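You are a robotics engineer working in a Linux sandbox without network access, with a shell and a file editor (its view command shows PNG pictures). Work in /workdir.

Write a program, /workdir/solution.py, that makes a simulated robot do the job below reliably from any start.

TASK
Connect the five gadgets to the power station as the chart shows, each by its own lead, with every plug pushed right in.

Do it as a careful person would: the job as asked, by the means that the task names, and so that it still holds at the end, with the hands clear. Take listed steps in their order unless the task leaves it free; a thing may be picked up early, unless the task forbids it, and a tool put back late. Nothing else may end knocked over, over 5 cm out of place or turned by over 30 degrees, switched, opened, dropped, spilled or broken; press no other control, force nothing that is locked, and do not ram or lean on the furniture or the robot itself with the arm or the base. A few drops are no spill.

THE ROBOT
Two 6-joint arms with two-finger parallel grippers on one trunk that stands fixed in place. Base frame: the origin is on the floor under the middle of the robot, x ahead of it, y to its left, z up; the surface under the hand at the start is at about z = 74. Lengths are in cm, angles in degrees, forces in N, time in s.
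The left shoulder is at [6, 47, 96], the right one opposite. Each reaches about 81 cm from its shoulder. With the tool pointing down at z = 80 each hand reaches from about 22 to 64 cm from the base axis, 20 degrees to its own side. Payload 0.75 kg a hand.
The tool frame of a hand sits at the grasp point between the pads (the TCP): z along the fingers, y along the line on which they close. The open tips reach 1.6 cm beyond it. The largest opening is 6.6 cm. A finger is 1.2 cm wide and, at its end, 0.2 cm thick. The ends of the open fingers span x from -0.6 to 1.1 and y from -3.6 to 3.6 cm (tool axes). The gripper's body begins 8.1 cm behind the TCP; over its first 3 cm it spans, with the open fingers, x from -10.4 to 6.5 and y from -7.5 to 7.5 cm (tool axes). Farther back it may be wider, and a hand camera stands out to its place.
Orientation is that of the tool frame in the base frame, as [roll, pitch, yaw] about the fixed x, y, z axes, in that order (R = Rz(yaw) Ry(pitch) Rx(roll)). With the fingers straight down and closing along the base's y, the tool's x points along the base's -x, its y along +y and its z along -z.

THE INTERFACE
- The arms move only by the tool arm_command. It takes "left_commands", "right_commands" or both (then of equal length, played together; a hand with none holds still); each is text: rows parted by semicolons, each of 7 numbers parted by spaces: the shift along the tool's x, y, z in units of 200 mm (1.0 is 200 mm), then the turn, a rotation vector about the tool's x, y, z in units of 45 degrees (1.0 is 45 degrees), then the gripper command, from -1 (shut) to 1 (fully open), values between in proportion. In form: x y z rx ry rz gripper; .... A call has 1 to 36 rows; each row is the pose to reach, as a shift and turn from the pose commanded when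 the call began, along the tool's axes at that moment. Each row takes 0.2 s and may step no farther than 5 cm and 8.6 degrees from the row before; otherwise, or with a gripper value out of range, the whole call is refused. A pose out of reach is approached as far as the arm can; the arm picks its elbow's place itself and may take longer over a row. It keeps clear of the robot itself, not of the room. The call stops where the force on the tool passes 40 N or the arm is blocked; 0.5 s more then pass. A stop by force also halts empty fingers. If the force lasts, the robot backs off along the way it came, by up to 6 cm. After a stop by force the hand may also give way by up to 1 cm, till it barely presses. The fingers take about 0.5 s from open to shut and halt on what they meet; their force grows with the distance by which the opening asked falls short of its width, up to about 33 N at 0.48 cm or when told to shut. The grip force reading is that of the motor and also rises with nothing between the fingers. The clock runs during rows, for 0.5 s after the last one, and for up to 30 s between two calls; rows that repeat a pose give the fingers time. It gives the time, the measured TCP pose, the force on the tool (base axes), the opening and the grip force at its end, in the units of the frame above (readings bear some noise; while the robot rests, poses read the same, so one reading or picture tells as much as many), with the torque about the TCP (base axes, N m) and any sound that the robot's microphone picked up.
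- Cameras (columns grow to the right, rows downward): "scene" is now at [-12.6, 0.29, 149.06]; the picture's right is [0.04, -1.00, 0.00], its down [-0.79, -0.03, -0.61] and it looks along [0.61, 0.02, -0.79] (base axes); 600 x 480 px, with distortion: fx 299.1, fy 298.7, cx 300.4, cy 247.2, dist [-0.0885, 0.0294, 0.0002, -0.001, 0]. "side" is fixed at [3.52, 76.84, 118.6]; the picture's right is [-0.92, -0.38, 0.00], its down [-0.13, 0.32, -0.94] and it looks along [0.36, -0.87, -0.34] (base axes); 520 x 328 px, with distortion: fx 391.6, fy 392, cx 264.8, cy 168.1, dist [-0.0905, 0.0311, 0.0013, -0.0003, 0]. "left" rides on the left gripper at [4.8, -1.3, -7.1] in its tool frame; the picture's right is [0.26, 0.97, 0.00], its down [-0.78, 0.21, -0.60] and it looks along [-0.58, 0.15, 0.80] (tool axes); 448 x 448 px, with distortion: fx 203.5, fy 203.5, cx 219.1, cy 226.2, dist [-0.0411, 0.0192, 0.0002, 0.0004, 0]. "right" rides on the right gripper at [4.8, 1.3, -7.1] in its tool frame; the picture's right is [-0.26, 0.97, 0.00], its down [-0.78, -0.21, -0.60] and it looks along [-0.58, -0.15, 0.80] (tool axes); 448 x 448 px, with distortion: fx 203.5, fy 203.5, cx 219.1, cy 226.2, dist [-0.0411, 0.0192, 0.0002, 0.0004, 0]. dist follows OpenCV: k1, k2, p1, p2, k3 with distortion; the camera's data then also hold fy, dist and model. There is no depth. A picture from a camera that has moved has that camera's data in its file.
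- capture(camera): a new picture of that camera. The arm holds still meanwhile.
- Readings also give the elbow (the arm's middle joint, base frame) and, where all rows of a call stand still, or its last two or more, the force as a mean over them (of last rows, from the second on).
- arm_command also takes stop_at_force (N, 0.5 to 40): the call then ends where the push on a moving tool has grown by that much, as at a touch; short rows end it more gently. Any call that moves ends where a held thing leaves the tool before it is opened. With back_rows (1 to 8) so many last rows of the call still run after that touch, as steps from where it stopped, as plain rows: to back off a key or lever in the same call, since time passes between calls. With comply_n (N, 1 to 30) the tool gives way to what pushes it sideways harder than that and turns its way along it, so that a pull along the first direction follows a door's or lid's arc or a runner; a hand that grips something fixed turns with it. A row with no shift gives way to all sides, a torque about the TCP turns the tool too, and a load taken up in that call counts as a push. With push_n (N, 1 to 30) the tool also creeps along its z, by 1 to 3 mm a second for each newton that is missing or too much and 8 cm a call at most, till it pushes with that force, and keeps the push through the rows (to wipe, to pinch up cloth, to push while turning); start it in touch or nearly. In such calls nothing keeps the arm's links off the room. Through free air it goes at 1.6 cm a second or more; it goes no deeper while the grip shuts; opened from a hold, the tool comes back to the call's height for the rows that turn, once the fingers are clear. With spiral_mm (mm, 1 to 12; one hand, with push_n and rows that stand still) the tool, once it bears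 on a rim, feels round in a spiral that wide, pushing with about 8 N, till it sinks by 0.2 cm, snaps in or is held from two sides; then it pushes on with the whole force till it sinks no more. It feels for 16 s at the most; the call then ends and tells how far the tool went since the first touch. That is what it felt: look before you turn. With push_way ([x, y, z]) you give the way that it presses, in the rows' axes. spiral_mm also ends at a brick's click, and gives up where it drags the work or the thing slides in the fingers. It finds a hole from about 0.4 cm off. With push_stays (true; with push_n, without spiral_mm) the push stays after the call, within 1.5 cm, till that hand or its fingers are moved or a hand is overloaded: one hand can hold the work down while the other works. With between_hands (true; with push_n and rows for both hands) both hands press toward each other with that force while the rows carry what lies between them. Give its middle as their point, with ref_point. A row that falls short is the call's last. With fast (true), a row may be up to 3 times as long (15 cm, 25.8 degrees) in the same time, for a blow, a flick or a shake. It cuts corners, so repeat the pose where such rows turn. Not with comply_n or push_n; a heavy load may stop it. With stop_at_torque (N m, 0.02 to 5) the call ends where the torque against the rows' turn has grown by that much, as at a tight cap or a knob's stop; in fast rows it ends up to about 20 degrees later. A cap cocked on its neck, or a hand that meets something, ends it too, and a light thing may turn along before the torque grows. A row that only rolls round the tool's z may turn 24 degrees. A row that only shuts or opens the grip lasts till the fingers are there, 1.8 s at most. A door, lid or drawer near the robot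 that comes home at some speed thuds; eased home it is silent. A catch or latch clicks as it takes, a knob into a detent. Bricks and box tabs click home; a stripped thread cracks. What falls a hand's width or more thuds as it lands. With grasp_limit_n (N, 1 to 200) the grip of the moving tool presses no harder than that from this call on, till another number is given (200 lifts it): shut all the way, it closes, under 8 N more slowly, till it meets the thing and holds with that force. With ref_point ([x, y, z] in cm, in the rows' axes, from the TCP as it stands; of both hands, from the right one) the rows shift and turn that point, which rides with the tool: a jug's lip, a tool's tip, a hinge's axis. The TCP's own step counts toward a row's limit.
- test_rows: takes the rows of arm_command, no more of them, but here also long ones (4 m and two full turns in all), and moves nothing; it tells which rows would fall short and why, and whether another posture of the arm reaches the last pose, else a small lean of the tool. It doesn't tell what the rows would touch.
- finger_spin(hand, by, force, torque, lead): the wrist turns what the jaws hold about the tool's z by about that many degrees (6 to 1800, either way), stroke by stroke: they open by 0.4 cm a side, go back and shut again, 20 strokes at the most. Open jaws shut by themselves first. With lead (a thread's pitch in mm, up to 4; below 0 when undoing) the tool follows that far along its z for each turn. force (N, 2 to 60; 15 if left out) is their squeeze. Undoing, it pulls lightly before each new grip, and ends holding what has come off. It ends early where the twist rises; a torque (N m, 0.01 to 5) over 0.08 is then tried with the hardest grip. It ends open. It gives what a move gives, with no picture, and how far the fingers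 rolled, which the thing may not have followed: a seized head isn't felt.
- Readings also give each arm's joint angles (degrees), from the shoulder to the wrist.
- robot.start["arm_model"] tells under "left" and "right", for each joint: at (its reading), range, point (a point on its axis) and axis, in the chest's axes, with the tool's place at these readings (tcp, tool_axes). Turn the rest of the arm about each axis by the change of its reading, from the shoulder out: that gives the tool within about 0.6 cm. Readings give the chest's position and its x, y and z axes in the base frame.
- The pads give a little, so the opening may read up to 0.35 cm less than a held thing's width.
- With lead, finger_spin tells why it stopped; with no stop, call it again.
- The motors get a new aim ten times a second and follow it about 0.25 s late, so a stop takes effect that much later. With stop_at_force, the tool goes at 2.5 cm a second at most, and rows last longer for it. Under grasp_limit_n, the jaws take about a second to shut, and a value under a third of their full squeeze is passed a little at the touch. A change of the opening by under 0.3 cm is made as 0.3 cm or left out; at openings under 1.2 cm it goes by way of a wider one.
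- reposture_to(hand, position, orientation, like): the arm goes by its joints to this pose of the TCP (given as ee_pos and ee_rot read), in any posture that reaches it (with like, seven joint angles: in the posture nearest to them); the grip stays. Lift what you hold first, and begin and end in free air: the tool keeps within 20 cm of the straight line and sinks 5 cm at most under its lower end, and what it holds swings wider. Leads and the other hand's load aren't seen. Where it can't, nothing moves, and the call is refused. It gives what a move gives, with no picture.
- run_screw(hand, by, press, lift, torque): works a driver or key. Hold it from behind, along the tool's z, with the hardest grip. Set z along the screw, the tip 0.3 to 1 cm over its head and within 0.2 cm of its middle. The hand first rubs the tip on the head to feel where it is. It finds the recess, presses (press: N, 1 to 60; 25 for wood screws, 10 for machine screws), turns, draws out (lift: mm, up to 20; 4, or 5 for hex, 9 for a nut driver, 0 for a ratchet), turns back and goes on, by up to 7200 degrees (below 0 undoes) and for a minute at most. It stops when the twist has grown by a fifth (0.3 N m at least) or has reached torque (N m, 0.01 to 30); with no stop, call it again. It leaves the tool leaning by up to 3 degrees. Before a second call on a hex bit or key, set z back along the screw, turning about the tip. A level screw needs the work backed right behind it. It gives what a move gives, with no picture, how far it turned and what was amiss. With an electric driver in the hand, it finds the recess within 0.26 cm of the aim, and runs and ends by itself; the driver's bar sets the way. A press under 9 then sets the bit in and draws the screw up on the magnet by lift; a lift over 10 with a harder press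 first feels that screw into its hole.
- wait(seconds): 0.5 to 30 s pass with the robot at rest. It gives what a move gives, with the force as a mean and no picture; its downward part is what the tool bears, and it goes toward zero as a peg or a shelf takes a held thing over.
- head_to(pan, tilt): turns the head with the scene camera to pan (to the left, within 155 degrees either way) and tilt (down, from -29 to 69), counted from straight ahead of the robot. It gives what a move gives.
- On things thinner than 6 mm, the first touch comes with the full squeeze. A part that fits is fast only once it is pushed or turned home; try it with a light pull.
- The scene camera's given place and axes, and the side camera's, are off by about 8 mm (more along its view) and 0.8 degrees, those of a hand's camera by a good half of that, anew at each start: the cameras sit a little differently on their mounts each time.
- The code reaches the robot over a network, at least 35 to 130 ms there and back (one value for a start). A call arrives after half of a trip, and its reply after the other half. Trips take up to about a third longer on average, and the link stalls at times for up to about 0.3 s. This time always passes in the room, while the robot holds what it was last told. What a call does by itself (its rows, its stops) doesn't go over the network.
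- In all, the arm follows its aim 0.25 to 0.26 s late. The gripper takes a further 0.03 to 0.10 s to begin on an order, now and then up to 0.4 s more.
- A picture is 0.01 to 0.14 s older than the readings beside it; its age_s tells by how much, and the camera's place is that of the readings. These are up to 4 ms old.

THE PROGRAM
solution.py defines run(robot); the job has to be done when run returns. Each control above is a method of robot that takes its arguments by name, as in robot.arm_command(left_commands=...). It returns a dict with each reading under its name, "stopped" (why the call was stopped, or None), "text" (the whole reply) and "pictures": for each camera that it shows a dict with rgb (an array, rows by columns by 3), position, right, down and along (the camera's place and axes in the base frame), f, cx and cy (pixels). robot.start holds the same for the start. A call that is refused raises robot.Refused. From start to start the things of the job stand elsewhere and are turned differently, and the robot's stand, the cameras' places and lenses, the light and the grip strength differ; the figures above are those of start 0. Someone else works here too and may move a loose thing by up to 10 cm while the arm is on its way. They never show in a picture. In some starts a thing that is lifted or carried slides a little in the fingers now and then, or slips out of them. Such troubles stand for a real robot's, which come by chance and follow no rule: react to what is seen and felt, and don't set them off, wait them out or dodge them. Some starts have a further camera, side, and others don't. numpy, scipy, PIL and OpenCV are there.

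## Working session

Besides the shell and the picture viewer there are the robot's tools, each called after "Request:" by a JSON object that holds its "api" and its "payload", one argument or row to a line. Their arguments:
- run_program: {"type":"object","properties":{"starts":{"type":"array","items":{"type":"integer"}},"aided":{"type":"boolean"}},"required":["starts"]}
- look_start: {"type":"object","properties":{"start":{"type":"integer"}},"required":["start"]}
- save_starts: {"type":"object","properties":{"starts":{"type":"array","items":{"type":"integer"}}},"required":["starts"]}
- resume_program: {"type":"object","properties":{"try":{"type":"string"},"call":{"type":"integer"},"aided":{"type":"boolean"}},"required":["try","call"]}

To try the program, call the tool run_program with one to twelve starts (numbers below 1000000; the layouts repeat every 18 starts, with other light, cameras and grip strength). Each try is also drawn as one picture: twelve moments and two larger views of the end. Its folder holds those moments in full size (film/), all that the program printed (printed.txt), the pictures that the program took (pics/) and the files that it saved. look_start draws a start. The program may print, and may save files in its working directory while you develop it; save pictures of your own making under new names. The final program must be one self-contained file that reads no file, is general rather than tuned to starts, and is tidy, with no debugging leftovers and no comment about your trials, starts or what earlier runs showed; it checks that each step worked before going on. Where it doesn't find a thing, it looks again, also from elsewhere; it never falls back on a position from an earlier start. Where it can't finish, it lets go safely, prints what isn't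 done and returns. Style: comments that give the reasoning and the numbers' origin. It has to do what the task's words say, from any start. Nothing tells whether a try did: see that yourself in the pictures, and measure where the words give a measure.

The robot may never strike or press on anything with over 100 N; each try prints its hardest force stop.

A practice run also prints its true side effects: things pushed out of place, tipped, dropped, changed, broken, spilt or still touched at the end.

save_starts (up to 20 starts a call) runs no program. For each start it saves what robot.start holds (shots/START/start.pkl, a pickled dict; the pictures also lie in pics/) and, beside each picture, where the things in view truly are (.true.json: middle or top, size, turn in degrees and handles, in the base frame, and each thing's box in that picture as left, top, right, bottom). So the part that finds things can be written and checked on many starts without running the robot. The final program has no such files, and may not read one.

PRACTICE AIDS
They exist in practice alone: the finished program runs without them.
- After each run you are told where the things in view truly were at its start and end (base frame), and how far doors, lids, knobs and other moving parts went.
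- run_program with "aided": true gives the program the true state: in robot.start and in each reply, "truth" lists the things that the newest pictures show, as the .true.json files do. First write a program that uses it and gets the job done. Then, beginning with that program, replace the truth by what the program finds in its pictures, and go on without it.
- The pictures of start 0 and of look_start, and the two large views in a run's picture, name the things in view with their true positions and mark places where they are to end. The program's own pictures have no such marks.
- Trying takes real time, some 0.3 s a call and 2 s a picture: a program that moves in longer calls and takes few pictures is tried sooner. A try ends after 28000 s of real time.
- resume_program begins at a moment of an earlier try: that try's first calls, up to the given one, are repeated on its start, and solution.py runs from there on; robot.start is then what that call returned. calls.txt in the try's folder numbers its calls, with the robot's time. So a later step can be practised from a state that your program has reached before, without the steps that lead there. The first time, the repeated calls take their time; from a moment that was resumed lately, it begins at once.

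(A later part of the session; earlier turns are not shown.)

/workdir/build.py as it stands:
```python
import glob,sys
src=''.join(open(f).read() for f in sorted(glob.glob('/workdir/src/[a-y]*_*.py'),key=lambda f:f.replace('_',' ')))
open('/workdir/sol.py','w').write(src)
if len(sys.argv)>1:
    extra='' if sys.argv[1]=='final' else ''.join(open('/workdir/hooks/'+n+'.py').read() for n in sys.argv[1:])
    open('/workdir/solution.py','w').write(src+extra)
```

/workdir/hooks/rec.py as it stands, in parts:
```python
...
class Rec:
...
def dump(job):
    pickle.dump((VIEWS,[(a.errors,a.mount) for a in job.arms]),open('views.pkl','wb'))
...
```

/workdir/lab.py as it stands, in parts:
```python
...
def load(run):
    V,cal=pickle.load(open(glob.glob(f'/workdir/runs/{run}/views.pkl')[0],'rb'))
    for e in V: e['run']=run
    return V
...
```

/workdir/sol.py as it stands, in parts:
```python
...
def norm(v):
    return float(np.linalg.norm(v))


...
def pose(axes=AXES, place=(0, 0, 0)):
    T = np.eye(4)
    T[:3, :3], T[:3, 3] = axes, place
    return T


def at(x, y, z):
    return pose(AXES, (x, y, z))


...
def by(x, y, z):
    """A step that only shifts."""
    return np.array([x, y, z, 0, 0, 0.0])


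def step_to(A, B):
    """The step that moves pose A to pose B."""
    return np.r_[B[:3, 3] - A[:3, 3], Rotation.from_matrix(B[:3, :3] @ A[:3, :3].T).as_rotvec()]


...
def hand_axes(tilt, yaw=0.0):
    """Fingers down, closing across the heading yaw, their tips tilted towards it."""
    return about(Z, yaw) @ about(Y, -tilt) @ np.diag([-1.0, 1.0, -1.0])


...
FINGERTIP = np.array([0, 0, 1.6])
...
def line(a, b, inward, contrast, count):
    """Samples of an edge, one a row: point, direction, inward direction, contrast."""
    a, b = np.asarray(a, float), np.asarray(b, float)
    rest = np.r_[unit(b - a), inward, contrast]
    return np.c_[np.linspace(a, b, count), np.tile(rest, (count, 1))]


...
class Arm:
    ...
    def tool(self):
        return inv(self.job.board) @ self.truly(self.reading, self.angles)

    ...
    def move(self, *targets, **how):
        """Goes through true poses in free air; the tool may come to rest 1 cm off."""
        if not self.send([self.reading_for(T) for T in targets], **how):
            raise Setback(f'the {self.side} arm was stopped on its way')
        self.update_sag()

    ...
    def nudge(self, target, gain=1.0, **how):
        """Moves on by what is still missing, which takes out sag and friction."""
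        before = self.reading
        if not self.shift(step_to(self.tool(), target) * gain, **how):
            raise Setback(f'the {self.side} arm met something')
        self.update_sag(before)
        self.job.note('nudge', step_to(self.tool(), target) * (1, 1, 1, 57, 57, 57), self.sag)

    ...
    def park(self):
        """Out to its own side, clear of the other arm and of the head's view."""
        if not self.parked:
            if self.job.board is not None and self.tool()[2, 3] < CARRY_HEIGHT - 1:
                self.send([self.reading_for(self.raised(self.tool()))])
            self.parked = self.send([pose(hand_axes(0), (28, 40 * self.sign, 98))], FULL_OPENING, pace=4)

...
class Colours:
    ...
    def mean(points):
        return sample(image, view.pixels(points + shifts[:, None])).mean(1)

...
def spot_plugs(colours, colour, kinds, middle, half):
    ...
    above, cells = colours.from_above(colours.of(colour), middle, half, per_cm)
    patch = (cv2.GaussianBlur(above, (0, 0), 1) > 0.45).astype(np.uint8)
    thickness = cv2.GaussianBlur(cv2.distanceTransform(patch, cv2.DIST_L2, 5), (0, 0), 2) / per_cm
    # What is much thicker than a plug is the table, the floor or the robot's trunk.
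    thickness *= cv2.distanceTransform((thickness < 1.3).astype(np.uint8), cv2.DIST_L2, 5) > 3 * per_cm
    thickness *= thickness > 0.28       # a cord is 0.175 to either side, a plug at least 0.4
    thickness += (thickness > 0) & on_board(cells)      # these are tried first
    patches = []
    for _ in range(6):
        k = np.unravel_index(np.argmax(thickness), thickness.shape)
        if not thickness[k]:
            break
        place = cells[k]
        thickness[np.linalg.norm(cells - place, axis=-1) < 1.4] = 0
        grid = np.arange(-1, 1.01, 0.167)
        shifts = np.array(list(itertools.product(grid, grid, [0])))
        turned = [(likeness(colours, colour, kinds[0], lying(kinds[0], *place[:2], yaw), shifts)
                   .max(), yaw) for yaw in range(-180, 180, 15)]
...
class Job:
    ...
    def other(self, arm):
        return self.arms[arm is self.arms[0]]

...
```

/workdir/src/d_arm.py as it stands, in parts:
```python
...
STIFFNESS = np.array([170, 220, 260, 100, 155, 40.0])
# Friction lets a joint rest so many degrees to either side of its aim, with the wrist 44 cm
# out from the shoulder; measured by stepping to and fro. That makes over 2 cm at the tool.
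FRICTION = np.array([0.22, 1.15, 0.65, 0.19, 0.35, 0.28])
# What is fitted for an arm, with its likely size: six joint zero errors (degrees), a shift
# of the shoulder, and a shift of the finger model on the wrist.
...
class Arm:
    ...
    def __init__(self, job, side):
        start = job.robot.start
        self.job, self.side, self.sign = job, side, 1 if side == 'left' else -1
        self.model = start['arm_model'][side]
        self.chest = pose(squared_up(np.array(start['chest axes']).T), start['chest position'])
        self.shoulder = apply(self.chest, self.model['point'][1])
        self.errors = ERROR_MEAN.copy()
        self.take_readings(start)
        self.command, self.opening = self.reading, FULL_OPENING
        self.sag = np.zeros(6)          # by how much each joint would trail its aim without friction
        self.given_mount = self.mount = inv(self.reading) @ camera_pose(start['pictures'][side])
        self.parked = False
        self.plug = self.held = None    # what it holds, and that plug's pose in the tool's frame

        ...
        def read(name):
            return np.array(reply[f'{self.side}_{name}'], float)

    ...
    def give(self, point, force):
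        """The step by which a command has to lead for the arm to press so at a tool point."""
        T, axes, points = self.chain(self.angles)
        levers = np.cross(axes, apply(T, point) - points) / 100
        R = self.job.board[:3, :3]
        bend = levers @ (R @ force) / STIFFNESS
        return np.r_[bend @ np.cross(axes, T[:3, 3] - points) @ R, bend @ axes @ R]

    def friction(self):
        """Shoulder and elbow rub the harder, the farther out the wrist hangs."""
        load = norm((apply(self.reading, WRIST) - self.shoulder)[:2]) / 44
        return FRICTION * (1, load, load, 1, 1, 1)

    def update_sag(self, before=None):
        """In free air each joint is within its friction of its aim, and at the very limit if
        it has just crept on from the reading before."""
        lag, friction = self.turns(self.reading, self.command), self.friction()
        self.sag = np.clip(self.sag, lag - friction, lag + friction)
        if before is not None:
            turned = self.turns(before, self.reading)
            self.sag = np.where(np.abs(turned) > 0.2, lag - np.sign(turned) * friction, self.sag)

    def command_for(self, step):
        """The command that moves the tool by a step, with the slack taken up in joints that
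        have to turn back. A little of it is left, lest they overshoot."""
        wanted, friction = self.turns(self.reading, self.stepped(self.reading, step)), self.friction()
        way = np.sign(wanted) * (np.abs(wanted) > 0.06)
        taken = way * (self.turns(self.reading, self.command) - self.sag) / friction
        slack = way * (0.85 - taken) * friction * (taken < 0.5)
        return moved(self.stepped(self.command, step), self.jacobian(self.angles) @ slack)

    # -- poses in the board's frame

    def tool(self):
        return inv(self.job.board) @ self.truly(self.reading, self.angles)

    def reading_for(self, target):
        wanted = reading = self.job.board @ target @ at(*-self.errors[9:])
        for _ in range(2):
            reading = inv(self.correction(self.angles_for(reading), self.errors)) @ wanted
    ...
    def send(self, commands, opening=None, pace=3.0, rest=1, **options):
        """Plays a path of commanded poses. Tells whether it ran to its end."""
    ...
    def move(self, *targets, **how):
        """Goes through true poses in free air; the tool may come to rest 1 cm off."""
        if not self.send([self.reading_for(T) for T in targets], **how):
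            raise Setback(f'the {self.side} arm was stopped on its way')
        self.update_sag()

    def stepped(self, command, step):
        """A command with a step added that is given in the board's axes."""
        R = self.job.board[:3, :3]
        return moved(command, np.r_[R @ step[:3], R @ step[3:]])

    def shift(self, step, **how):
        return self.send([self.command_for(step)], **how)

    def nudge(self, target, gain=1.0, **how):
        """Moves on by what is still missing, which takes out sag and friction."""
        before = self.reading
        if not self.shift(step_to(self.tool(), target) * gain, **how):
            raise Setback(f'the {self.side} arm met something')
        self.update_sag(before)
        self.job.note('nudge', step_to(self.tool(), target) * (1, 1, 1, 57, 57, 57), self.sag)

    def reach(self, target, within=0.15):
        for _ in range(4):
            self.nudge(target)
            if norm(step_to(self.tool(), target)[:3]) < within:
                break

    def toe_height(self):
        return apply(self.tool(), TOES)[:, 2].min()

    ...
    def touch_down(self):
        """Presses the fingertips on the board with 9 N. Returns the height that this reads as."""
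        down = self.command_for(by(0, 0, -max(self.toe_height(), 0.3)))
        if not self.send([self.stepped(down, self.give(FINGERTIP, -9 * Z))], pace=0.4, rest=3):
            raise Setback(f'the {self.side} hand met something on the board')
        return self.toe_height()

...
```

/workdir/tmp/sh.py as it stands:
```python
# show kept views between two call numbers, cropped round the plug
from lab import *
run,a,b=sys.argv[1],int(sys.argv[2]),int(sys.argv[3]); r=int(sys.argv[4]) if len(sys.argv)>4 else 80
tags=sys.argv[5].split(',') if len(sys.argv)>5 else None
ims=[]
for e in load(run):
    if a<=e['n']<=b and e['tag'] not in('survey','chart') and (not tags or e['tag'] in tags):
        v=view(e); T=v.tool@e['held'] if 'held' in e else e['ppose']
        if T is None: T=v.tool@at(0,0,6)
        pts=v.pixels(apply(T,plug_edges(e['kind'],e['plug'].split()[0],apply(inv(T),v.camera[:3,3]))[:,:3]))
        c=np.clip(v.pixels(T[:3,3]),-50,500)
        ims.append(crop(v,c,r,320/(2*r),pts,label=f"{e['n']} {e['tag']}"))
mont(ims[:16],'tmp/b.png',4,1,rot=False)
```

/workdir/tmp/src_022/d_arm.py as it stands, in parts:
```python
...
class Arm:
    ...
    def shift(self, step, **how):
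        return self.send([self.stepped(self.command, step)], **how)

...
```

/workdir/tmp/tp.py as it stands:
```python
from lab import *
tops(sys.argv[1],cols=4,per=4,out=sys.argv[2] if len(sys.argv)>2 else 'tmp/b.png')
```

```bash
cd /workdir; cat > tmp/t.py <<'E'
import pickle,numpy as np,cv2
ims=[]
cols=[(0,0,255),(0,160,0),(255,0,0)]
D={r:pickle.load(open(f'runs/{r}/fric.pkl','rb')) for r in ('025_start5','025_start6','025_start0')}
for j in range(6):
    row=[]
    for r,out in D.items():
        im=np.full((220,500,3),255,np.uint8); s=(180,70,100,180,130,150)[j]
        cv2.line(im,(250,0),(250,220),(200,200,200)); cv2.line(im,(0,110),(500,110),(200,200,200))
        for v in (-1,-.5,.5,1): cv2.line(im,(0,int(110-v*s*0.7)),(500,int(110-v*s*0.7)),(235,235,235))
        for k,x in enumerate(out):
            e,m=x[3][j],x[4][j]
            cv2.circle(im,(int(250+e*s),int(110-(e-m)*s*0.7)),2,cols[k//70],1 if x[7] else -1)
        cv2.putText(im,f'{r} j{j} x: +-{250/s:.1f}',(5,12),0,0.45,(0,0,0))
        row.append(im)
    ims.append(np.hstack(row))
cv2.imwrite('tmp/b.png',np.vstack(ims))
E
python3 tmp/t.py
```

```text
(no output)
```

View /workdir/tmp/b.png

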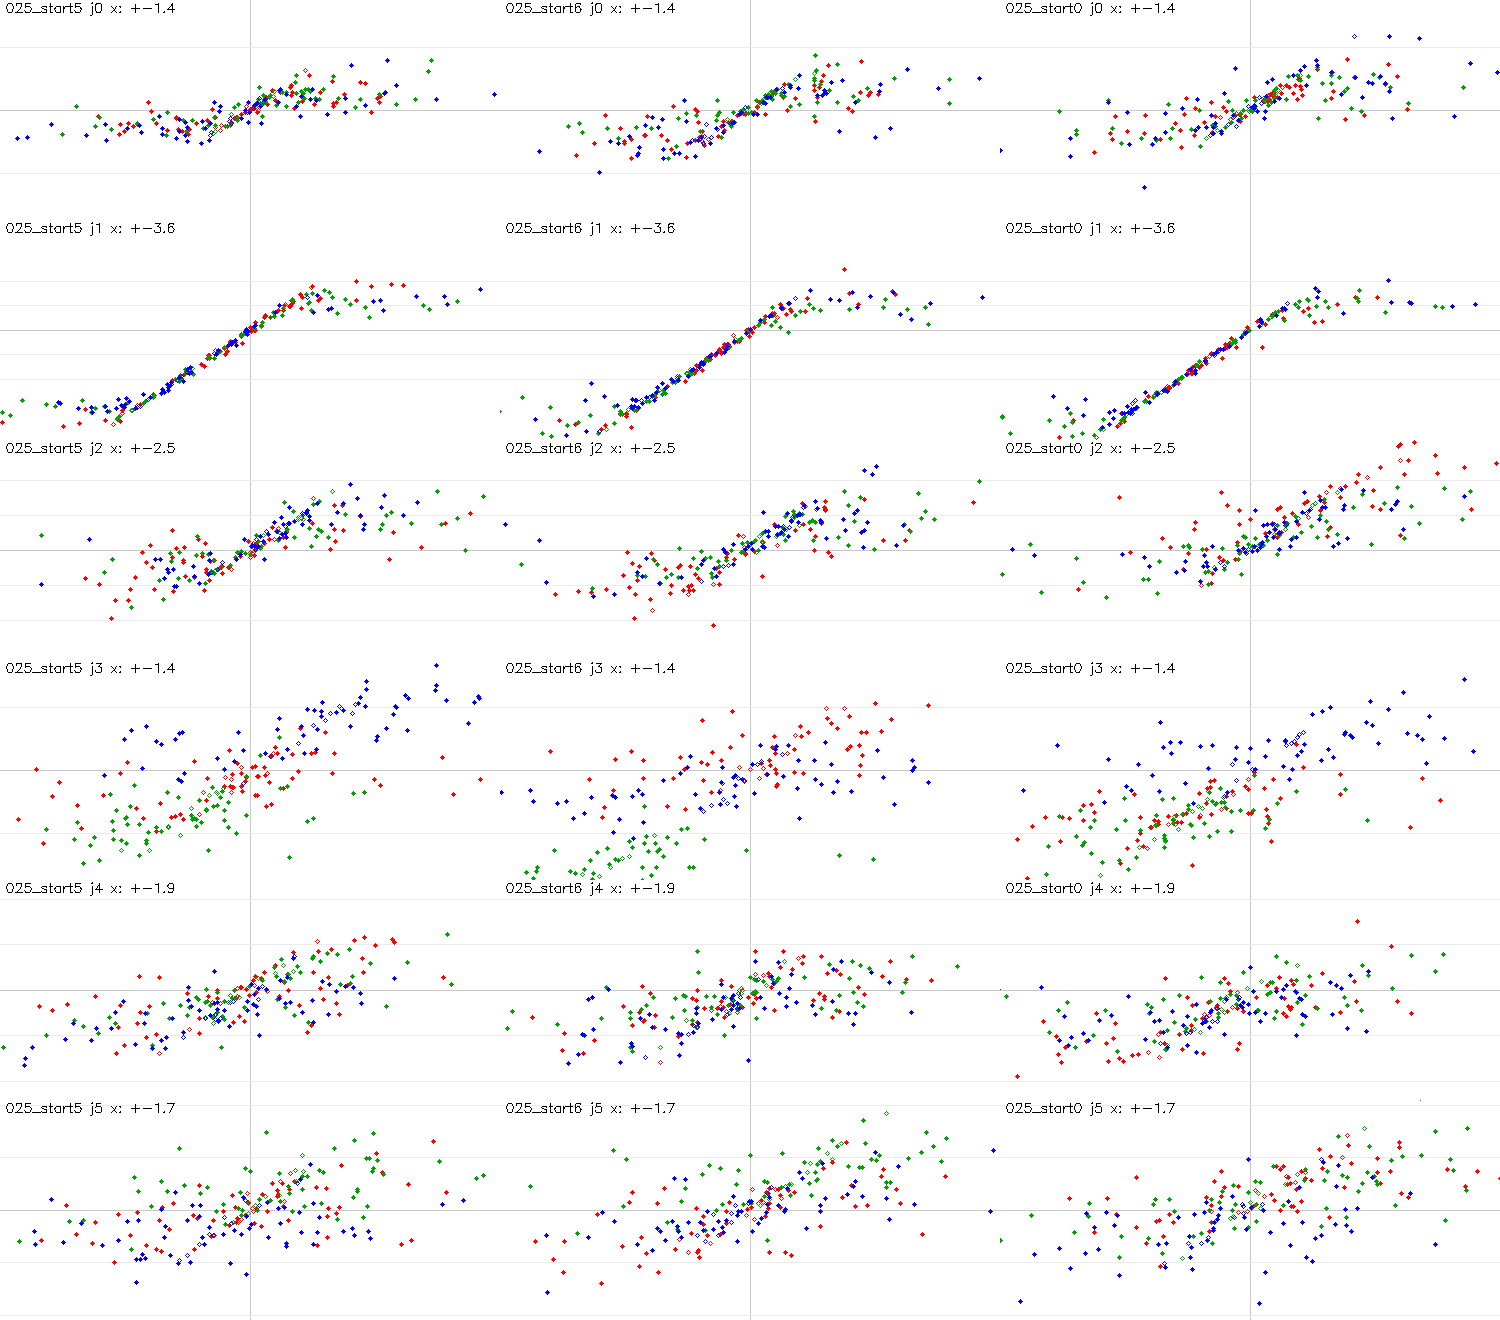

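```bash
cd /workdir; cat > tmp/t.py <<'E'
import pickle,numpy as np
from scipy.optimize import least_squares
np.set_printoptions(precision=2,suppress=True,linewidth=170)
D={r:pickle.load(open(f'runs/{r}/fric.pkl','rb')) for r in ('025_start5','025_start6','025_start0')}
for j in range(6):
  print('joint',j)
  for r,out in D.items():
    for b in range(3):
        o=out[b*70:(b+1)*70]
        l0=np.array([x[2] for x in o]); e=np.array([x[3] for x in o]); m=np.array([x[4] for x in o]); lag=e-m; st=e-l0
        f=least_squares(lambda p: np.clip(e[:,j],p[0]-p[1],p[0]+p[1])-lag[:,j],[lag[:,j].mean(),lag[:,j].std()])
        res=-f.fun; mv=np.abs(e[:,j]-f.x[0])>f.x[1]
        A=np.c_[st,m[:,[k for k in range(6) if k!=j]]][mv]; c=np.linalg.lstsq(A,res[mv],rcond=None)[0]
        print(' ',r[4:],b,'mid %.2f half %.2f'%tuple(f.x),'sd stuck %.2f moving %.2f -> %.2f'%(res[~mv].std(),res[mv].std(),(res[mv]-A@c).std()*np.sqrt(mv.sum()/(mv.sum()-11))),'ac %.2f'%np.corrcoef(res[1:],res[:-1])[0,1],c[:6])
E
python3 tmp/t.py
```

```text
joint 0
  start5 0 mid 0.01 half 0.12 sd stuck 0.03 moving 0.08 -> 0.08 ac 0.47 [ 0.02  0.03  0.   -0.04 -0.04  0.03]
  start5 1 mid 0.01 half 0.13 sd stuck 0.05 moving 0.08 -> 0.08 ac 0.21 [-0.01 -0.   -0.01 -0.04 -0.03  0.08]
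  start5 2 mid -0.02 half 0.13 sd stuck 0.05 moving 0.09 -> 0.08 ac -0.01 [ 0.02  0.    0.   -0.08  0.05  0.05]
  start6 0 mid -0.04 half 0.16 sd stuck 0.04 moving 0.12 -> 0.11 ac 0.23 [ 0.01 -0.03 -0.05 -0.12  0.04  0.05]
  start6 1 mid 0.02 half 0.15 sd stuck 0.03 moving 0.11 -> 0.11 ac 0.16 [ 0.   -0.   -0.01 -0.04 -0.05  0.07]
  start6 2 mid -0.06 half 0.19 sd stuck 0.04 moving 0.13 -> 0.12 ac 0.23 [ 0.02 -0.02  0.03 -0.07 -0.01  0.04]
  start0 0 mid 0.03 half 0.14 sd stuck 0.03 moving 0.11 -> 0.11 ac 0.05 [-0.    0.01  0.04 -0.13  0.08  0.08]
  start0 1 mid 0.02 half 0.16 sd stuck 0.05 moving 0.10 -> 0.10 ac 0.25 [-0.05  0.   -0.07 -0.14 -0.    0.01]
  start0 2 mid 0.05 half 0.22 sd stuck 0.11 moving 0.16 -> 0.17 ac 0.53 [-0.07  0.04  0.08 -0.04 -0.05  0.06]
joint 1
  start5 0 mid -0.50 half 1.32 sd stuck 0.07 moving 0.13 -> 0.12 ac -0.11 [-1.04 -0.03 -0.23 -0.23  0.15 -0.01]
  start5 1 mid -0.53 half 1.09 sd stuck 0.05 moving 0.13 -> 0.12 ac 0.04 [ 0.16  0.   -0.07  0.09  0.08 -0.04]
  start5 2 mid -0.49 half 1.06 sd stuck 0.06 moving 0.10 -> 0.09 ac 0.12 [ 0.05 -0.02  0.06 -0.11  0.17 -0.17]
  start6 0 mid -0.71 half 1.43 sd stuck 0.08 moving 0.23 -> 0.28 ac 0.03 [-1.03 -0.05 -0.35 -1.07  0.39 -0.15]
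  start6 1 mid -0.74 half 1.09 sd stuck 0.06 moving 0.21 -> 0.23 ac 0.29 [-0.11  0.01 -0.13  0.08 -0.06 -0.02]
  start6 2 mid -0.51 half 1.10 sd stuck 0.06 moving 0.24 -> 0.23 ac 0.47 [-0.47 -0.03 -0.01 -0.32  0.28  0.2 ]
  start0 0 mid -0.92 half 1.31 sd stuck 0.09 moving 0.20 -> 0.09 ac 0.07 [ 0.79  0.13 -0.01  0.83 -0.36 -0.5 ]
  start0 1 mid -0.71 half 1.24 sd stuck 0.06 moving 0.14 -> 0.14 ac 0.20 [ 0.25  0.    0.17 -0.18  0.15 -0.06]
  start0 2 mid -0.54 half 1.18 sd stuck 0.06 moving 0.20 -> 0.22 ac -0.05 [-0.14 -0.01 -0.16 -0.18  0.21 -0.11]
joint 2
  start5 0 mid 0.01 half 0.29 sd stuck 0.07 moving 0.26 -> 0.23 ac 0.27 [-0.01 -0.01  0.09  0.09 -0.36  0.05]
  start5 1 mid 0.08 half 0.34 sd stuck 0.11 moving 0.23 -> 0.23 ac 0.30 [ 0.08 -0.07 -0.01  0.19 -0.11  0.01]
  start5 2 mid 0.11 half 0.41 sd stuck 0.11 moving 0.18 -> 0.17 ac 0.37 [ 0.31 -0.02 -0.02  0.17 -0.25 -0.06]
  start6 0 mid -0.04 half 0.42 sd stuck 0.24 moving 0.23 -> 0.23 ac 0.22 [-0.13 -0.   -0.04 -0.07 -0.2   0.13]
  start6 1 mid 0.09 half 0.36 sd stuck 0.10 moving 0.20 -> 0.17 ac 0.00 [-0.12 -0.03  0.03 -0.19 -0.23 -0.05]
  start6 2 mid 0.12 half 0.41 sd stuck 0.12 moving 0.31 -> 0.31 ac 0.61 [-0.2  -0.05 -0.03  0.   -0.32  0.39]
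  start0 0 mid 0.60 half 0.54 sd stuck 0.19 moving 0.39 -> 0.37 ac 0.31 [-0.1  -0.04 -0.04 -0.12 -0.36  0.15]
  start0 1 mid 0.13 half 0.40 sd stuck 0.13 moving 0.24 -> 0.22 ac 0.33 [ 0.08  0.07  0.02  0.16 -0.4  -0.17]
  start0 2 mid 0.16 half 0.38 sd stuck 0.16 moving 0.21 -> 0.23 ac 0.11 [-0.09 -0.07 -0.02  0.02 -0.05  0.17]
joint 3
  start5 0 mid -0.14 half 0.13 sd stuck 0.09 moving 0.16 -> 0.15 ac -0.00 [-0.05 -0.01  0.01  0.02  0.15 -0.09]
  start5 1 mid -0.37 half 0.12 sd stuck 0.12 moving 0.17 -> 0.14 ac -0.07 [-0.46 -0.01 -0.02 -0.    0.02 -0.19]
  start5 2 mid 0.32 half 0.19 sd stuck 0.11 moving 0.14 -> 0.12 ac -0.23 [-0.33 -0.01 -0.07 -0.04  0.05 -0.04]
  start6 0 mid 0.14 half 0.14 sd stuck 0.11 moving 0.18 -> 0.16 ac 0.08 [-0.1   0.04  0.01 -0.    0.02 -0.17]
  start6 1 mid -0.79 half 0.12 sd stuck 0.09 moving 0.14 -> 0.13 ac 0.05 [-0.05 -0.01 -0.02 -0.   -0.08 -0.18]
  start6 2 mid -0.12 half 0.12 sd stuck 0.09 moving 0.15 -> 0.12 ac -0.22 [-0.06  0.01  0.04  0.04  0.06 -0.23]
  start0 0 mid -0.33 half 0.13 sd stuck 0.12 moving 0.16 -> 0.14 ac 0.00 [-0.07  0.02  0.1  -0.02  0.01 -0.21]
  start0 1 mid -0.43 half 0.13 sd stuck 0.11 moving 0.14 -> 0.13 ac 0.02 [-0.22 -0.02 -0.01 -0.   -0.06 -0.08]
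  start0 2 mid 0.18 half 0.16 sd stuck 0.11 moving 0.17 -> 0.15 ac -0.04 [-0.07  0.01  0.02 -0.01  0.04 -0.2 ]
joint 4
  start5 0 mid -0.06 half 0.22 sd stuck 0.14 moving 0.27 -> 0.23 ac 0.02 [ 0.04 -0.02 -0.17 -0.15  0.06  0.01]
  start5 1 mid -0.06 half 0.23 sd stuck 0.13 moving 0.20 -> 0.19 ac 0.12 [-0.17  0.07  0.07 -0.07  0.05 -0.09]
  start5 2 mid -0.24 half 0.19 sd stuck 0.15 moving 0.20 -> 0.21 ac 0.33 [-0.14  0.01 -0.02 -0.08  0.01  0.06]
  start6 0 mid -0.12 half 0.22 sd stuck 0.15 moving 0.21 -> 0.18 ac 0.17 [-0.06 -0.01 -0.13  0.02 -0.01  0.01]
  start6 1 mid -0.08 half 0.16 sd stuck 0.13 moving 0.21 -> 0.22 ac 0.18 [ 0.04  0.02 -0.1   0.04  0.01 -0.05]
  start6 2 mid -0.28 half 0.22 sd stuck 0.11 moving 0.25 -> 0.27 ac 0.21 [ 0.1   0.06  0.05 -0.01  0.02 -0.06]
  start0 0 mid -0.30 half 0.28 sd stuck 0.22 moving 0.24 -> 0.21 ac -0.02 [ 0.25 -0.05 -0.11  0.12  0.05  0.04]
  start0 1 mid -0.18 half 0.20 sd stuck 0.15 moving 0.21 -> 0.19 ac 0.25 [-0.67  0.05 -0.14 -0.17 -0.01  0.12]
  start0 2 mid -0.25 half 0.14 sd stuck 0.10 moving 0.19 -> 0.15 ac -0.02 [ 0.04  0.   -0.21  0.06 -0.04 -0.09]
joint 5
  start5 0 mid -0.02 half 0.15 sd stuck 0.11 moving 0.21 -> 0.15 ac 0.02 [ 0.15  0.01  0.12 -0.4  -0.07  0.03]
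  start5 1 mid 0.19 half 0.13 sd stuck 0.22 moving 0.21 -> 0.19 ac 0.13 [ 0.55 -0.03  0.03 -0.13  0.05  0.05]
  start5 2 mid -0.18 half 0.10 sd stuck 0.14 moving 0.22 -> 0.20 ac -0.02 [ 0.16  0.    0.06 -0.23  0.14  0.02]
  start6 0 mid -0.08 half 0.19 sd stuck 0.10 moving 0.24 -> 0.20 ac 0.05 [ 0.48 -0.03 -0.16 -0.16 -0.01  0.01]
  start6 1 mid 0.35 half 0.20 sd stuck 0.12 moving 0.21 -> 0.20 ac 0.14 [ 0.04 -0.01  0.08 -0.4   0.06  0.01]
  start6 2 mid -0.00 half 0.17 sd stuck 0.12 moving 0.20 -> 0.16 ac 0.09 [ 0.03 -0.01 -0.02 -0.45 -0.11  0.09]
  start0 0 mid 0.20 half 0.22 sd stuck 0.15 moving 0.22 -> 0.19 ac -0.01 [ 0.25  0.02  0.19 -0.32  0.08  0.08]
  start0 1 mid 0.10 half 0.24 sd stuck 0.14 moving 0.23 -> 0.24 ac 0.18 [ 0.01  0.02  0.04 -0.31  0.03 -0.02]
  start0 2 mid -0.21 half 0.15 sd stuck 0.11 moving 0.28 -> 0.28 ac 0.39 [ 0.21  0.02 -0.1  -0.31 -0.02  0.01]
```

```bash
cd /workdir; cat > tmp/t.py <<'E'
import pickle,numpy as np
from scipy.optimize import least_squares
np.set_printoptions(precision=2,suppress=True,linewidth=170)
def blocks25():
  for r in ('025_start5','025_start6','025_start0'):
    out=pickle.load(open(f'runs/{r}/fric.pkl','rb'))
    for b in range(3):
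        o=out[b*70:(b+1)*70]
        l0=np.array([x[2] for x in o]); e=np.array([x[3] for x in o]); m=np.array([x[4] for x in o]); yield l0,e,m
def blocks23():
  for r in ('023_start1','023_start12'):
    out=pickle.load(open(f'runs/{r}/fric.pkl','rb'))
    for b in range(3):
        o=out[b*60:(b+1)*60]; c=np.array([x[6] for x in o]); q=np.array([x[7] for x in o])
        yield (c-q)[:-1],c[1:]-q[:-1],q[1:]-q[:-1]
for name,B in (('25',list(blocks25())),('23',list(blocks23()))):
  for j in range(6):
    R=[];P=[]
    for l0,e,m in B:
        lag=e-m; st=e-l0
        f=least_squares(lambda p: np.clip(e[:,j],p[0]-p[1],p[0]+p[1])-lag[:,j],[lag[:,j].mean(),lag[:,j].std()]); P.append(f.x[1])
        R.append(np.c_[-f.fun,np.abs(st[:,j]),np.linalg.norm(st,axis=1),np.abs(e[:,j]-f.x[0])>f.x[1],np.sign(e[:,j]-f.x[0])])
    R=np.vstack(R); R=R[R[:,3]>0]
    print(name,j,'half',np.array(P).mean().round(2),'by own step',[(f'{R[k,0].std():.2f}/{(R[k,0]*R[k,4]).mean():.2f}' if (k:=(R[:,1]>=a)&(R[:,1]<b)).sum()>5 else '-') for a,b in ((0,.1),(.1,.25),(.25,.5),(.5,1),(1,9))],'by all',[(f'{R[k,0].std():.2f}' if (k:=(R[:,2]>=a)&(R[:,2]<b)).sum()>5 else '-') for a,b in ((0,.5),(.5,1),(1,2),(2,3),(3,9))])
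E
python3 tmp/t.py
```

```text
25 0 half 0.16 by own step ['0.08/0.02', '0.08/0.01', '0.11/-0.00', '0.12/-0.00', '0.14/-0.02'] by all ['0.09', '0.08', '0.10', '0.12', '0.13']
25 1 half 1.2 by own step ['0.14/0.07', '-', '-', '0.14/-0.03', '0.19/-0.00'] by all ['0.15', '-', '0.13', '0.20', '0.18']
25 2 half 0.4 by own step ['0.21/0.10', '0.18/0.03', '0.18/0.01', '0.26/-0.06', '0.29/-0.00'] by all ['0.21', '0.16', '0.24', '0.25', '0.32']
25 3 half 0.14 by own step ['0.15/-0.00', '0.16/-0.02', '0.16/-0.01', '0.16/0.02', '0.16/0.02'] by all ['0.11', '0.18', '0.17', '0.16', '0.15']
25 4 half 0.21 by own step ['0.19/0.06', '0.21/-0.07', '0.20/-0.01', '0.22/-0.03', '0.24/0.03'] by all ['0.20', '0.16', '0.21', '0.22', '0.23']
25 5 half 0.17 by own step ['0.17/0.06', '0.17/-0.01', '0.26/-0.04', '0.23/-0.03', '0.24/0.07'] by all ['0.18', '0.21', '0.22', '0.23', '0.25']
23 0 half 0.15 by own step ['-', '0.04/0.00', '0.04/-0.00', '-', '-'] by all ['-', '0.04', '0.04', '-', '-']
23 1 half 1.13 by own step ['-', '0.09/0.02', '0.07/-0.01', '0.09/0.03', '-'] by all ['-', '0.07', '0.09', '-', '-']
23 2 half 0.47 by own step ['-', '0.10/-0.04', '0.11/0.01', '0.11/0.01', '0.17/0.05'] by all ['-', '0.10', '0.15', '-', '-']
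23 3 half 0.12 by own step ['0.04/0.00', '0.04/-0.00', '-', '-', '-'] by all ['-', '0.04', '0.04', '-', '-']
23 4 half 0.25 by own step ['0.06/-0.01', '0.07/0.01', '0.07/-0.01', '0.08/0.01', '-'] by all ['-', '0.07', '0.08', '-', '-']
23 5 half 0.18 by own step ['0.05/0.01', '0.06/-0.00', '0.08/0.00', '-', '-'] by all ['-', '0.07', '0.07', '-', '-']
```

```bash
cd /workdir; cat > hooks/fric.py <<'E'

def run(robot):
    global FRICTION
    job=Job(Rec(robot)); job.board=np.eye(4); out=[]; rng=np.random.default_rng(1)
    for arm in job.arms: arm.park()
    V={'none':((1e-3,)*6,3),'sh':((1e-3,1.15,1e-3,1e-3,1e-3,1e-3),3),'sh+el':((1e-3,1.15,.35,1e-3,1e-3,1e-3),3),'sh+el slow':((1e-3,1.15,.35,1e-3,1e-3,1e-3),0.4),'all slow':((.12,1.15,.35,.1,.17,.14),0.4)}
    for arm,P,tilt in ((job.arms[0],(50,1,86),35),(job.arms[0],(53,25,86),18),(job.arms[1],(50,-8,86),25),(job.arms[1],(35,-12,84),15)):
        job.other(arm).park()
        for name,(f,pace) in V.items():
            FRICTION=np.array(f); arm.sag=np.array([0,-0.6,0,0,0,0.])
            T=pose(hand_axes(tilt),np.array(P)+rng.normal(size=3)*0.3); r=[]
            arm.move(at(-8,6*arm.sign,6)@T,at(0,0,4.5)@T,opening=3); arm.move(at(0,0,3)@T)
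            for h in (2,1.3,0.7,0.25):
                arm.nudge(at(0,0,h)@T,pace=pace); r.append(step_to(arm.tool(),at(0,0,h)@T))
            arm.move(at(-6.5,0,3)@T); arm.move(at(-5.5,0,1.2)@T)
            for s in (4.2,4.2,2.8,2.8,1.6,1.6,1.2,.9,.65,.4,.15):
                arm.nudge(at(-s,0,0)@T,np.array([1,.7,.7,.7,.7,.7]) if s<1 else 1,pace=pace); r.append(step_to(arm.tool(),at(-s,0,0)@T))
            out.append((name,P,np.array(r)))
    pickle.dump(out,open('fric.pkl','wb'))
E
python3 build.py rec fric
```

```text
(no output)
```

Request:
{"api": "run_program", "payload": {
  "starts": [5,6,7],
  "aided": true
}}

```text
start 5: the program ran to its end; ended at 481 s after 383 calls; force stops 0; side effects: none; picture: runs/026_start5/film.png
truly, at the start (base frame, cm): red charging lead middle [33.4, -18.8, 75.1]; red wide plug middle [44.8, -16.1, 75.3], turned -91.0 degrees; red small plug middle [44.8, -21.9, 75.5], turned -91.0 degrees; yellow charging lead middle [33.9, 21.7, 75.1]; yellow wide plug middle [45.3, 24.4, 75.3], turned -91.0 degrees; yellow small plug middle [45.1, 18.6, 75.3], turned -91.0 degrees; black charging lead middle [33.7, 8.2, 75.1]; black wide plug middle [45.2, 10.9, 75.3], turned -91.0 degrees; black small plug middle [45.1, 5.1, 75.5], turned -91.0 degrees; white charging lead middle [33.2, -32.3, 75.1]; white wide plug middle [44.6, -29.6, 75.3], turned -91.0 degrees; white small plug middle [44.4, -35.4, 75.3], turned -91.0 degrees; purple charging lead middle [33.5, -5.3, 75.1]; purple wide plug middle [45.0, -2.6, 75.3], turned -91.0 degrees; purple small plug middle [44.8, -8.4, 75.3], turned -91.0 degrees; charging board middle [44.1, -5.5, 76.0], turned -91.0 degrees
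truly, at the end (base frame, cm): red charging lead middle [33.4, -18.8, 75.1]; red wide plug middle [44.8, -16.1, 75.3], turned -91.0 degrees; red small plug middle [44.8, -21.9, 75.5], turned -91.0 degrees; yellow charging lead middle [33.9, 21.7, 75.1]; yellow wide plug middle [45.3, 24.4, 75.3], turned -91.0 degrees; yellow small plug middle [45.1, 18.6, 75.3], turned -91.0 degrees; black charging lead middle [33.7, 8.2, 75.1]; black wide plug middle [45.2, 10.9, 75.3], turned -91.0 degrees; black small plug middle [45.1, 5.1, 75.5], turned -91.0 degrees; white charging lead middle [33.2, -32.3, 75.1]; white wide plug middle [44.6, -29.6, 75.3], turned -91.0 degrees; white small plug middle [44.4, -35.4, 75.3], turned -91.0 degrees; purple charging lead middle [33.5, -5.3, 75.1]; purple wide plug middle [45.0, -2.6, 75.3], turned -91.0 degrees; purple small plug middle [44.8, -8.4, 75.3], turned -91.0 degrees; charging board middle [44.1, -5.5, 76.0], turned -91.0 degrees

start 6: the program ran to its end; ended at 461 s after 383 calls; force stops 0; side effects: none; picture: runs/026_start6/film.png
truly, at the start (base frame, cm): red charging lead middle [32.4, -10.1, 75.1]; red wide plug middle [43.9, -7.3, 75.3], turned -91.0 degrees; red small plug middle [43.9, -13.1, 75.5], turned -91.0 degrees; yellow charging lead middle [32.9, 30.4, 75.1]; yellow wide plug middle [44.3, 33.2, 75.3], turned -91.0 degrees; yellow small plug middle [44.1, 27.4, 75.3], turned -91.0 degrees; black charging lead middle [32.7, 16.9, 75.1]; black wide plug middle [44.2, 19.7, 75.3], turned -91.0 degrees; black small plug middle [44.1, 13.9, 75.5], turned -91.0 degrees; white charging lead middle [32.3, -23.6, 75.1]; white wide plug middle [43.8, -20.8, 75.3], turned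 -91.0 degrees; white small plug middle [43.6, -26.6, 75.3], turned -91.0 degrees; purple charging lead middle [32.6, 3.4, 75.1]; purple wide plug middle [44.0, 6.2, 75.3], turned -91.0 degrees; purple small plug middle [43.8, 0.4, 75.3], turned -91.0 degrees; charging board middle [43.1, 3.3, 76.0], turned -91.0 degrees
truly, at the end (base frame, cm): red charging lead middle [32.4, -10.1, 75.1]; red wide plug middle [43.9, -7.3, 75.3], turned -91.0 degrees; red small plug middle [43.9, -13.1, 75.5], turned -91.0 degrees; yellow charging lead middle [32.9, 30.4, 75.1]; yellow wide plug middle [44.3, 33.2, 75.3], turned -91.0 degrees; yellow small plug middle [44.1, 27.4, 75.3], turned -91.0 degrees; black charging lead middle [32.7, 16.9, 75.1]; black wide plug middle [44.2, 19.7, 75.3], turned -91.0 degrees; black small plug middle [44.1, 13.9, 75.5], turned -91.0 degrees; white charging lead middle [32.3, -23.6, 75.1]; white wide plug middle [43.8, -20.8, 75.3], turned -91.0 degrees; white small plug middle [43.6, -26.6, 75.3], turned -91.0 degrees; purple charging lead middle [32.6, 3.4, 75.1]; purple wide plug middle [44.0, 6.2, 75.3], turned -91.0 degrees; purple small plug middle [43.8, 0.4, 75.3], turned -91.0 degrees; charging board middle [43.1, 3.3, 76.0], turned -91.0 degrees

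start 7: the program ran to its end; ended at 482 s after 383 calls; force stops 0; side effects: none; picture: runs/026_start7/film.png
truly, at the start (base frame, cm): red charging lead middle [27.9, -9.9, 75.1]; red wide plug middle [39.3, -7.0, 75.3], turned -90.0 degrees; red small plug middle [39.3, -12.8, 75.5], turned -90.0 degrees; yellow charging lead middle [28.2, 30.6, 75.1]; yellow wide plug middle [39.6, 33.5, 75.3], turned -90.0 degrees; yellow small plug middle [39.4, 27.7, 75.3], turned -90.0 degrees; black charging lead middle [28.1, 17.1, 75.1]; black wide plug middle [39.5, 20.0, 75.3], turned -90.0 degrees; black small plug middle [39.5, 14.2, 75.5], turned -90.0 degrees; white charging lead middle [27.8, -23.4, 75.1]; white wide plug middle [39.2, -20.5, 75.3], turned -90.0 degrees; white small plug middle [39.1, -26.3, 75.3], turned -90.0 degrees; purple charging lead middle [28.0, 3.6, 75.1]; purple wide plug middle [39.4, 6.5, 75.3], turned -90.0 degrees; purple small plug middle [39.2, 0.7, 75.3], turned -90.0 degrees; power station middle [51.9, 6.5, 79.1], turned -90.0 degrees
truly, at the end (base frame, cm): red charging lead middle [27.9, -9.9, 75.1]; red wide plug middle [39.3, -7.0, 75.3], turned -90.0 degrees; red small plug middle [39.3, -12.8, 75.5], turned -90.0 degrees; yellow charging lead middle [28.2, 30.6, 75.1]; yellow wide plug middle [39.6, 33.5, 75.3], turned -90.0 degrees; yellow small plug middle [39.4, 27.7, 75.3], turned -90.0 degrees; black charging lead middle [28.1, 17.1, 75.1]; black wide plug middle [39.5, 20.0, 75.3], turned -90.0 degrees; black small plug middle [39.5, 14.2, 75.5], turned -90.0 degrees; white charging lead middle [27.8, -23.4, 75.1]; white wide plug middle [39.2, -20.5, 75.3], turned -90.0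 degrees; white small plug middle [39.1, -26.3, 75.3], turned -90.0 degrees; purple charging lead middle [28.0, 3.6, 75.1]; purple wide plug middle [39.4, 6.5, 75.3], turned -90.0 degrees; purple small plug middle [39.2, 0.7, 75.3], turned -90.0 degrees; charging board middle [38.5, 3.6, 76.0], turned -90.0 degrees
```

```bash
cd /workdir; cat > tmp/t.py <<'E'
import pickle,glob,numpy as np
np.set_printoptions(precision=2,suppress=True,linewidth=170)
O=sum([pickle.load(open(f,'rb')) for f in glob.glob('runs/026*/fric.pkl')],[])
for n in dict.fromkeys(o[0] for o in O):
    r=np.array([o[2] for o in O if o[0]==n]); print(n)
    for k,a in enumerate('xyz'): print('  ',a,np.sqrt((r[:,:,k]**2).mean(0)))
    print('   r',np.sqrt((r[:,:,3:]**2).sum(2).mean(0))*57)
E
python3 tmp/t.py
```

```text
none
   x [0.05 0.05 0.06 0.07 0.09 0.13 0.09 0.06 0.08 0.09 0.12 0.06 0.07 0.04 0.04]
   y [0.08 0.05 0.09 0.05 0.18 0.08 0.12 0.04 0.1  0.06 0.1  0.06 0.05 0.07 0.06]
   z [0.12 0.11 0.16 0.07 0.21 0.1  0.14 0.1  0.14 0.09 0.08 0.08 0.05 0.06 0.05]
   r [0.29 0.3  0.27 0.3  0.43 0.33 0.38 0.28 0.32 0.31 0.3  0.23 0.26 0.26 0.24]
sh
   x [0.09 0.09 0.09 0.09 0.09 0.22 0.16 0.12 0.13 0.1  0.06 0.09 0.06 0.04 0.06]
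   y [0.08 0.1  0.09 0.15 0.19 0.16 0.16 0.08 0.11 0.06 0.08 0.08 0.06 0.05 0.06]
   z [0.28 0.11 0.18 0.15 0.16 0.15 0.11 0.16 0.1  0.12 0.13 0.08 0.05 0.05 0.04]
   r [0.46 0.35 0.43 0.37 0.31 0.49 0.32 0.33 0.33 0.27 0.23 0.25 0.3  0.24 0.24]
sh+el
   x [0.08 0.06 0.04 0.07 0.09 0.15 0.09 0.08 0.09 0.09 0.12 0.11 0.07 0.06 0.07]
   y [0.08 0.08 0.07 0.06 0.15 0.1  0.18 0.09 0.12 0.09 0.1  0.1  0.06 0.06 0.07]
   z [0.15 0.09 0.08 0.17 0.12 0.09 0.1  0.12 0.09 0.08 0.07 0.06 0.06 0.03 0.06]
   r [0.32 0.27 0.26 0.43 0.44 0.4  0.47 0.28 0.32 0.25 0.36 0.27 0.26 0.22 0.31]
sh+el slow
   x [0.09 0.08 0.07 0.06 0.15 0.12 0.1  0.07 0.09 0.06 0.07 0.06 0.04 0.05 0.06]
   y [0.1  0.11 0.06 0.08 0.06 0.07 0.13 0.06 0.11 0.08 0.07 0.06 0.04 0.08 0.08]
   z [0.31 0.16 0.1  0.14 0.15 0.1  0.11 0.09 0.07 0.11 0.08 0.08 0.07 0.16 0.1 ]
   r [0.35 0.34 0.29 0.35 0.33 0.34 0.44 0.27 0.28 0.32 0.26 0.27 0.31 0.28 0.23]
all slow
   x [0.1  0.07 0.09 0.06 0.12 0.07 0.09 0.06 0.07 0.06 0.09 0.06 0.09 0.05 0.06]
   y [0.14 0.06 0.09 0.06 0.11 0.09 0.09 0.09 0.09 0.1  0.09 0.05 0.07 0.05 0.05]
   z [0.1  0.09 0.12 0.14 0.19 0.09 0.07 0.07 0.12 0.11 0.13 0.05 0.06 0.04 0.04]
   r [0.37 0.3  0.3  0.3  0.33 0.38 0.3  0.29 0.34 0.31 0.38 0.25 0.28 0.24 0.32]
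```

```bash
cd /workdir; python3 - <<'E'
import re
s=open('src/d_arm.py').read()
a=s.index('# Friction lets a joint'); b=s.index('# What is fitted')
s=s[:a]+s[b:]
s=s.replace("        self.sag = np.zeros(6)          # by how much each joint would trail its aim without friction\n","")
a=s.index('    def friction(self)'); b=s.index("    # -- poses in the board's frame")
s=s[:a]+s[b:]
s=s.replace("        self.update_sag()\n","").replace("        self.update_sag(before)\n","").replace("        before = self.reading\n","").replace(", self.sag)",")")
s=s.replace("self.send([self.command_for(step)], **how)","self.send([self.stepped(self.command, step)], **how)")
s=s.replace("""        down = self.command_for(by(0, 0, -max(self.toe_height(), 0.3)))
        if not self.send([self.stepped(down, self.give(FINGERTIP, -9 * Z))], pace=0.4, rest=3):
""","""        down = by(0, 0, -max(self.toe_height(), 0.3)) + self.give(FINGERTIP, -9 * Z)
        if not self.shift(down, pace=0.4, rest=3):
""")
s=s.replace("""        for _ in range(4):
            self.nudge(target)""","""        for _ in range(6):
            self.nudge(target)""")
open('src/d_arm.py','w').write(s)
s=open('hooks/rec.py').read().replace("'sag',",""); open('hooks/rec.py','w').write(s)
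E
grep -n "sag\|command_for" src/*.py; grep -v "nudge\|housing \|patch" runs/024_start1/log.txt | awk -F'[][]' '$2>=262 && $2<=352' | cut -c1-200
```

```text
src/d_arm.py:170:        """Moves on by what is still missing, which takes out sag and friction."""
src/j_insert.py:35:        # If the two disagree by a cord's thickness, the fingers were on a cord.
[262] overview 262 354
[262] survey yew 1,30 178 | yef 1,24 174 | blw 0,11 1 | blb 1,16 -1 | whw 1,-24 -1 | whf 1,-30 -1 | puf -11,-10 -87 B [44.4  4.2] 0
[264] board 106 136 [ 0.1  -0.11  0.02 -0.16  0.12  0.06]
[264] spot err [-0.25 -0.01  0.03] -2 90 [74.9, 75.8]
[266] board 89 135 [-0.   -0.06  0.03 -0.1   0.02  0.25]
[266] spot err [-0.2 -0.  -0. ] -1 90 [74.9, 75.8]
[266] direct black wide plug left 16 0.33
[268] board 124 147 [-0.06 -0.01 -0.03 -0.03  0.12  0.06]
[268] socket 106 121 [-0.03  0.01 -0.06 -0.12  0.03 -0.07] [0.02 0.01 0.02]
[272] floor [-2.5  0. ] -0.06 -0.0
[275] board 91 134 [ 0.01 -0.02  0.01 -0.06 -0.02  0.1 ]
[275] spot err [-0.16  0.01  0.01] -1 90 [74.9, 75.8]
[275] cords black wide plug 0 5.38
[278] low 32 59 [ 0.07  0.02  0.01 -0.1  -0.66 -0.14] err [-0.16  0.01  0.01] -1 90 [74.9, 75.8]
[284] grip 0.07 -0.03 -0.03 1.66 1.59
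[286] held 27 28 44 1.66 [ 0.15 -0.02 -0.01 -0.03  0.07 -0.25] err [ 0.04  0.11 -0.08] 2.7
[293] socket 25 29 [-0.03  0.03 -0.07 -0.01  0.07 -0.11] [0.08 0.02 0.03]
[293] held 33 32 45 0.24 [ 0.   -0.01 -0.   -0.02  0.04 -0.13] err [ 0.05  0.04 -0.19] 0.4
[296] socket 27 29 [ 0.    0.03 -0.04 -0.09 -0.09  0.18] [0.07 0.02 0.03]
[296] held 25 26 37 0.31 [ 0.    0.01 -0.    0.   -0.   -0.27] err [ 0.04  0.09 -0.11] 0.4
[299] socket 28 31 [ 0.    0.04 -0.04 -0.09 -0.1   0.01] [0.05 0.02 0.03]
[299] held 25 26 37 0.37 [-0.   -0.01 -0.    0.01 -0.01 -0.16] err [ 0.08  0.05 -0.13] -1.0
[308] aim black wide plug 0 -0.06 [7.95 3.04 3.14] 1.59 err [ 0.05  0.04 -0.12] -1.1
[309] push 0 [ 0.07 -0.08  0.06] [0.2  0.32 0.24]
[310] push 2 [0.23 0.   0.07] [-0.05 -0.11  0.02]
[311] push 4 [ 0.38 -0.03  0.04] [ 0.04 -0.01 -0.15]
[312] push 6 [ 0.45 -0.05  0.04] [ 0.15 -0.09 -0.1 ]
[313] push 8 [ 0.48 -0.06  0.04] [ 0.16 -0.19  0.  ]
[314] STOP stopped in row 3 (left hand): the force on the tool passed its limit at 40 N (the readings
[315] push 15 [ 0.65 -0.05  0.03] [ 0.21  0.08 -0.57]
[316] push 18 [ 0.71 -0.05  0.03] [ 0.14  0.11 -0.  ]
[317] STOP stopped in row 4 (left hand): the force on the tool passed its limit at 40 N (the readings
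[317] heard: snap
[317] push 21 [1.1  0.04 0.08] [0.07 0.22 0.2 ]
[319] result black wide plug home err [ 0.12  0.06 -0.06] -0.1
[321] CK {}
[324] overview 257 354
[324] survey yew 1,30 178 | yef 1,24 174 | blb 1,11 -0 | whw 1,-24 -1 | whf 1,-30 -1 | puf -11,-10 -87 B [44.4  4.2] 0
[326] board 113 142 [-0.02 -0.04  0.03 -0.16  0.12 -0.07]
[326] spot err [-0.17 -0.01 -0.02] -2 90 [74.9, 76.1]
[326] carry black small plug left 16 [ -6.  -9.   0. -30.] room 2.76 cost 2.56
[328] board 115 157 [-0.04 -0.02  0.03 -0.15 -0.03 -0.04]
[328] spot err [-0.16  0.06 -0.03] 1 90 [74.9, 76.1]
[328] cords black small plug 11 0.81
[331] low 21 42 [ 0.08  0.02 -0.01 -0.75  0.54 -1.12] err [-0.16  0.06 -0.03] 1 90 [74.9, 76.1]
[337] grip 0.24 0.07 0.06 1.44 1.15
[339] held 19 18 29 0.73 [ 0.25  0.05 -0.01 -0.    0.02 -0.04] err [ 0.09  0.07 -0.06] 3.5
[340] heard: pop
[344] CK {}
[348] overview 225 354
[348] survey yew 1,30 178 | yef 1,24 174 | blb -6,-9 -30 | whw 1,-24 -1 | whf 1,-30 -1 | puf -12,-11 -93 B [44.4  4.2] 0
[350] board 108 134 [-0.13  0.03  0.07 -0.19  0.06 -0.24]
[350] socket 89 102 [-0.06 -0.01  0.02 -0.33  0.09 -0.2 ] [0.02 0.01 0.03]
[350] inspect red wide plug 9 51 0.08
```

```bash
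cd /workdir; ./py tmp/tp.py 024_start1; cp tmp/b.png tmp/a.png; ./py tmp/sh.py 024_start1 324 352 200
```

```text
(no output)
```

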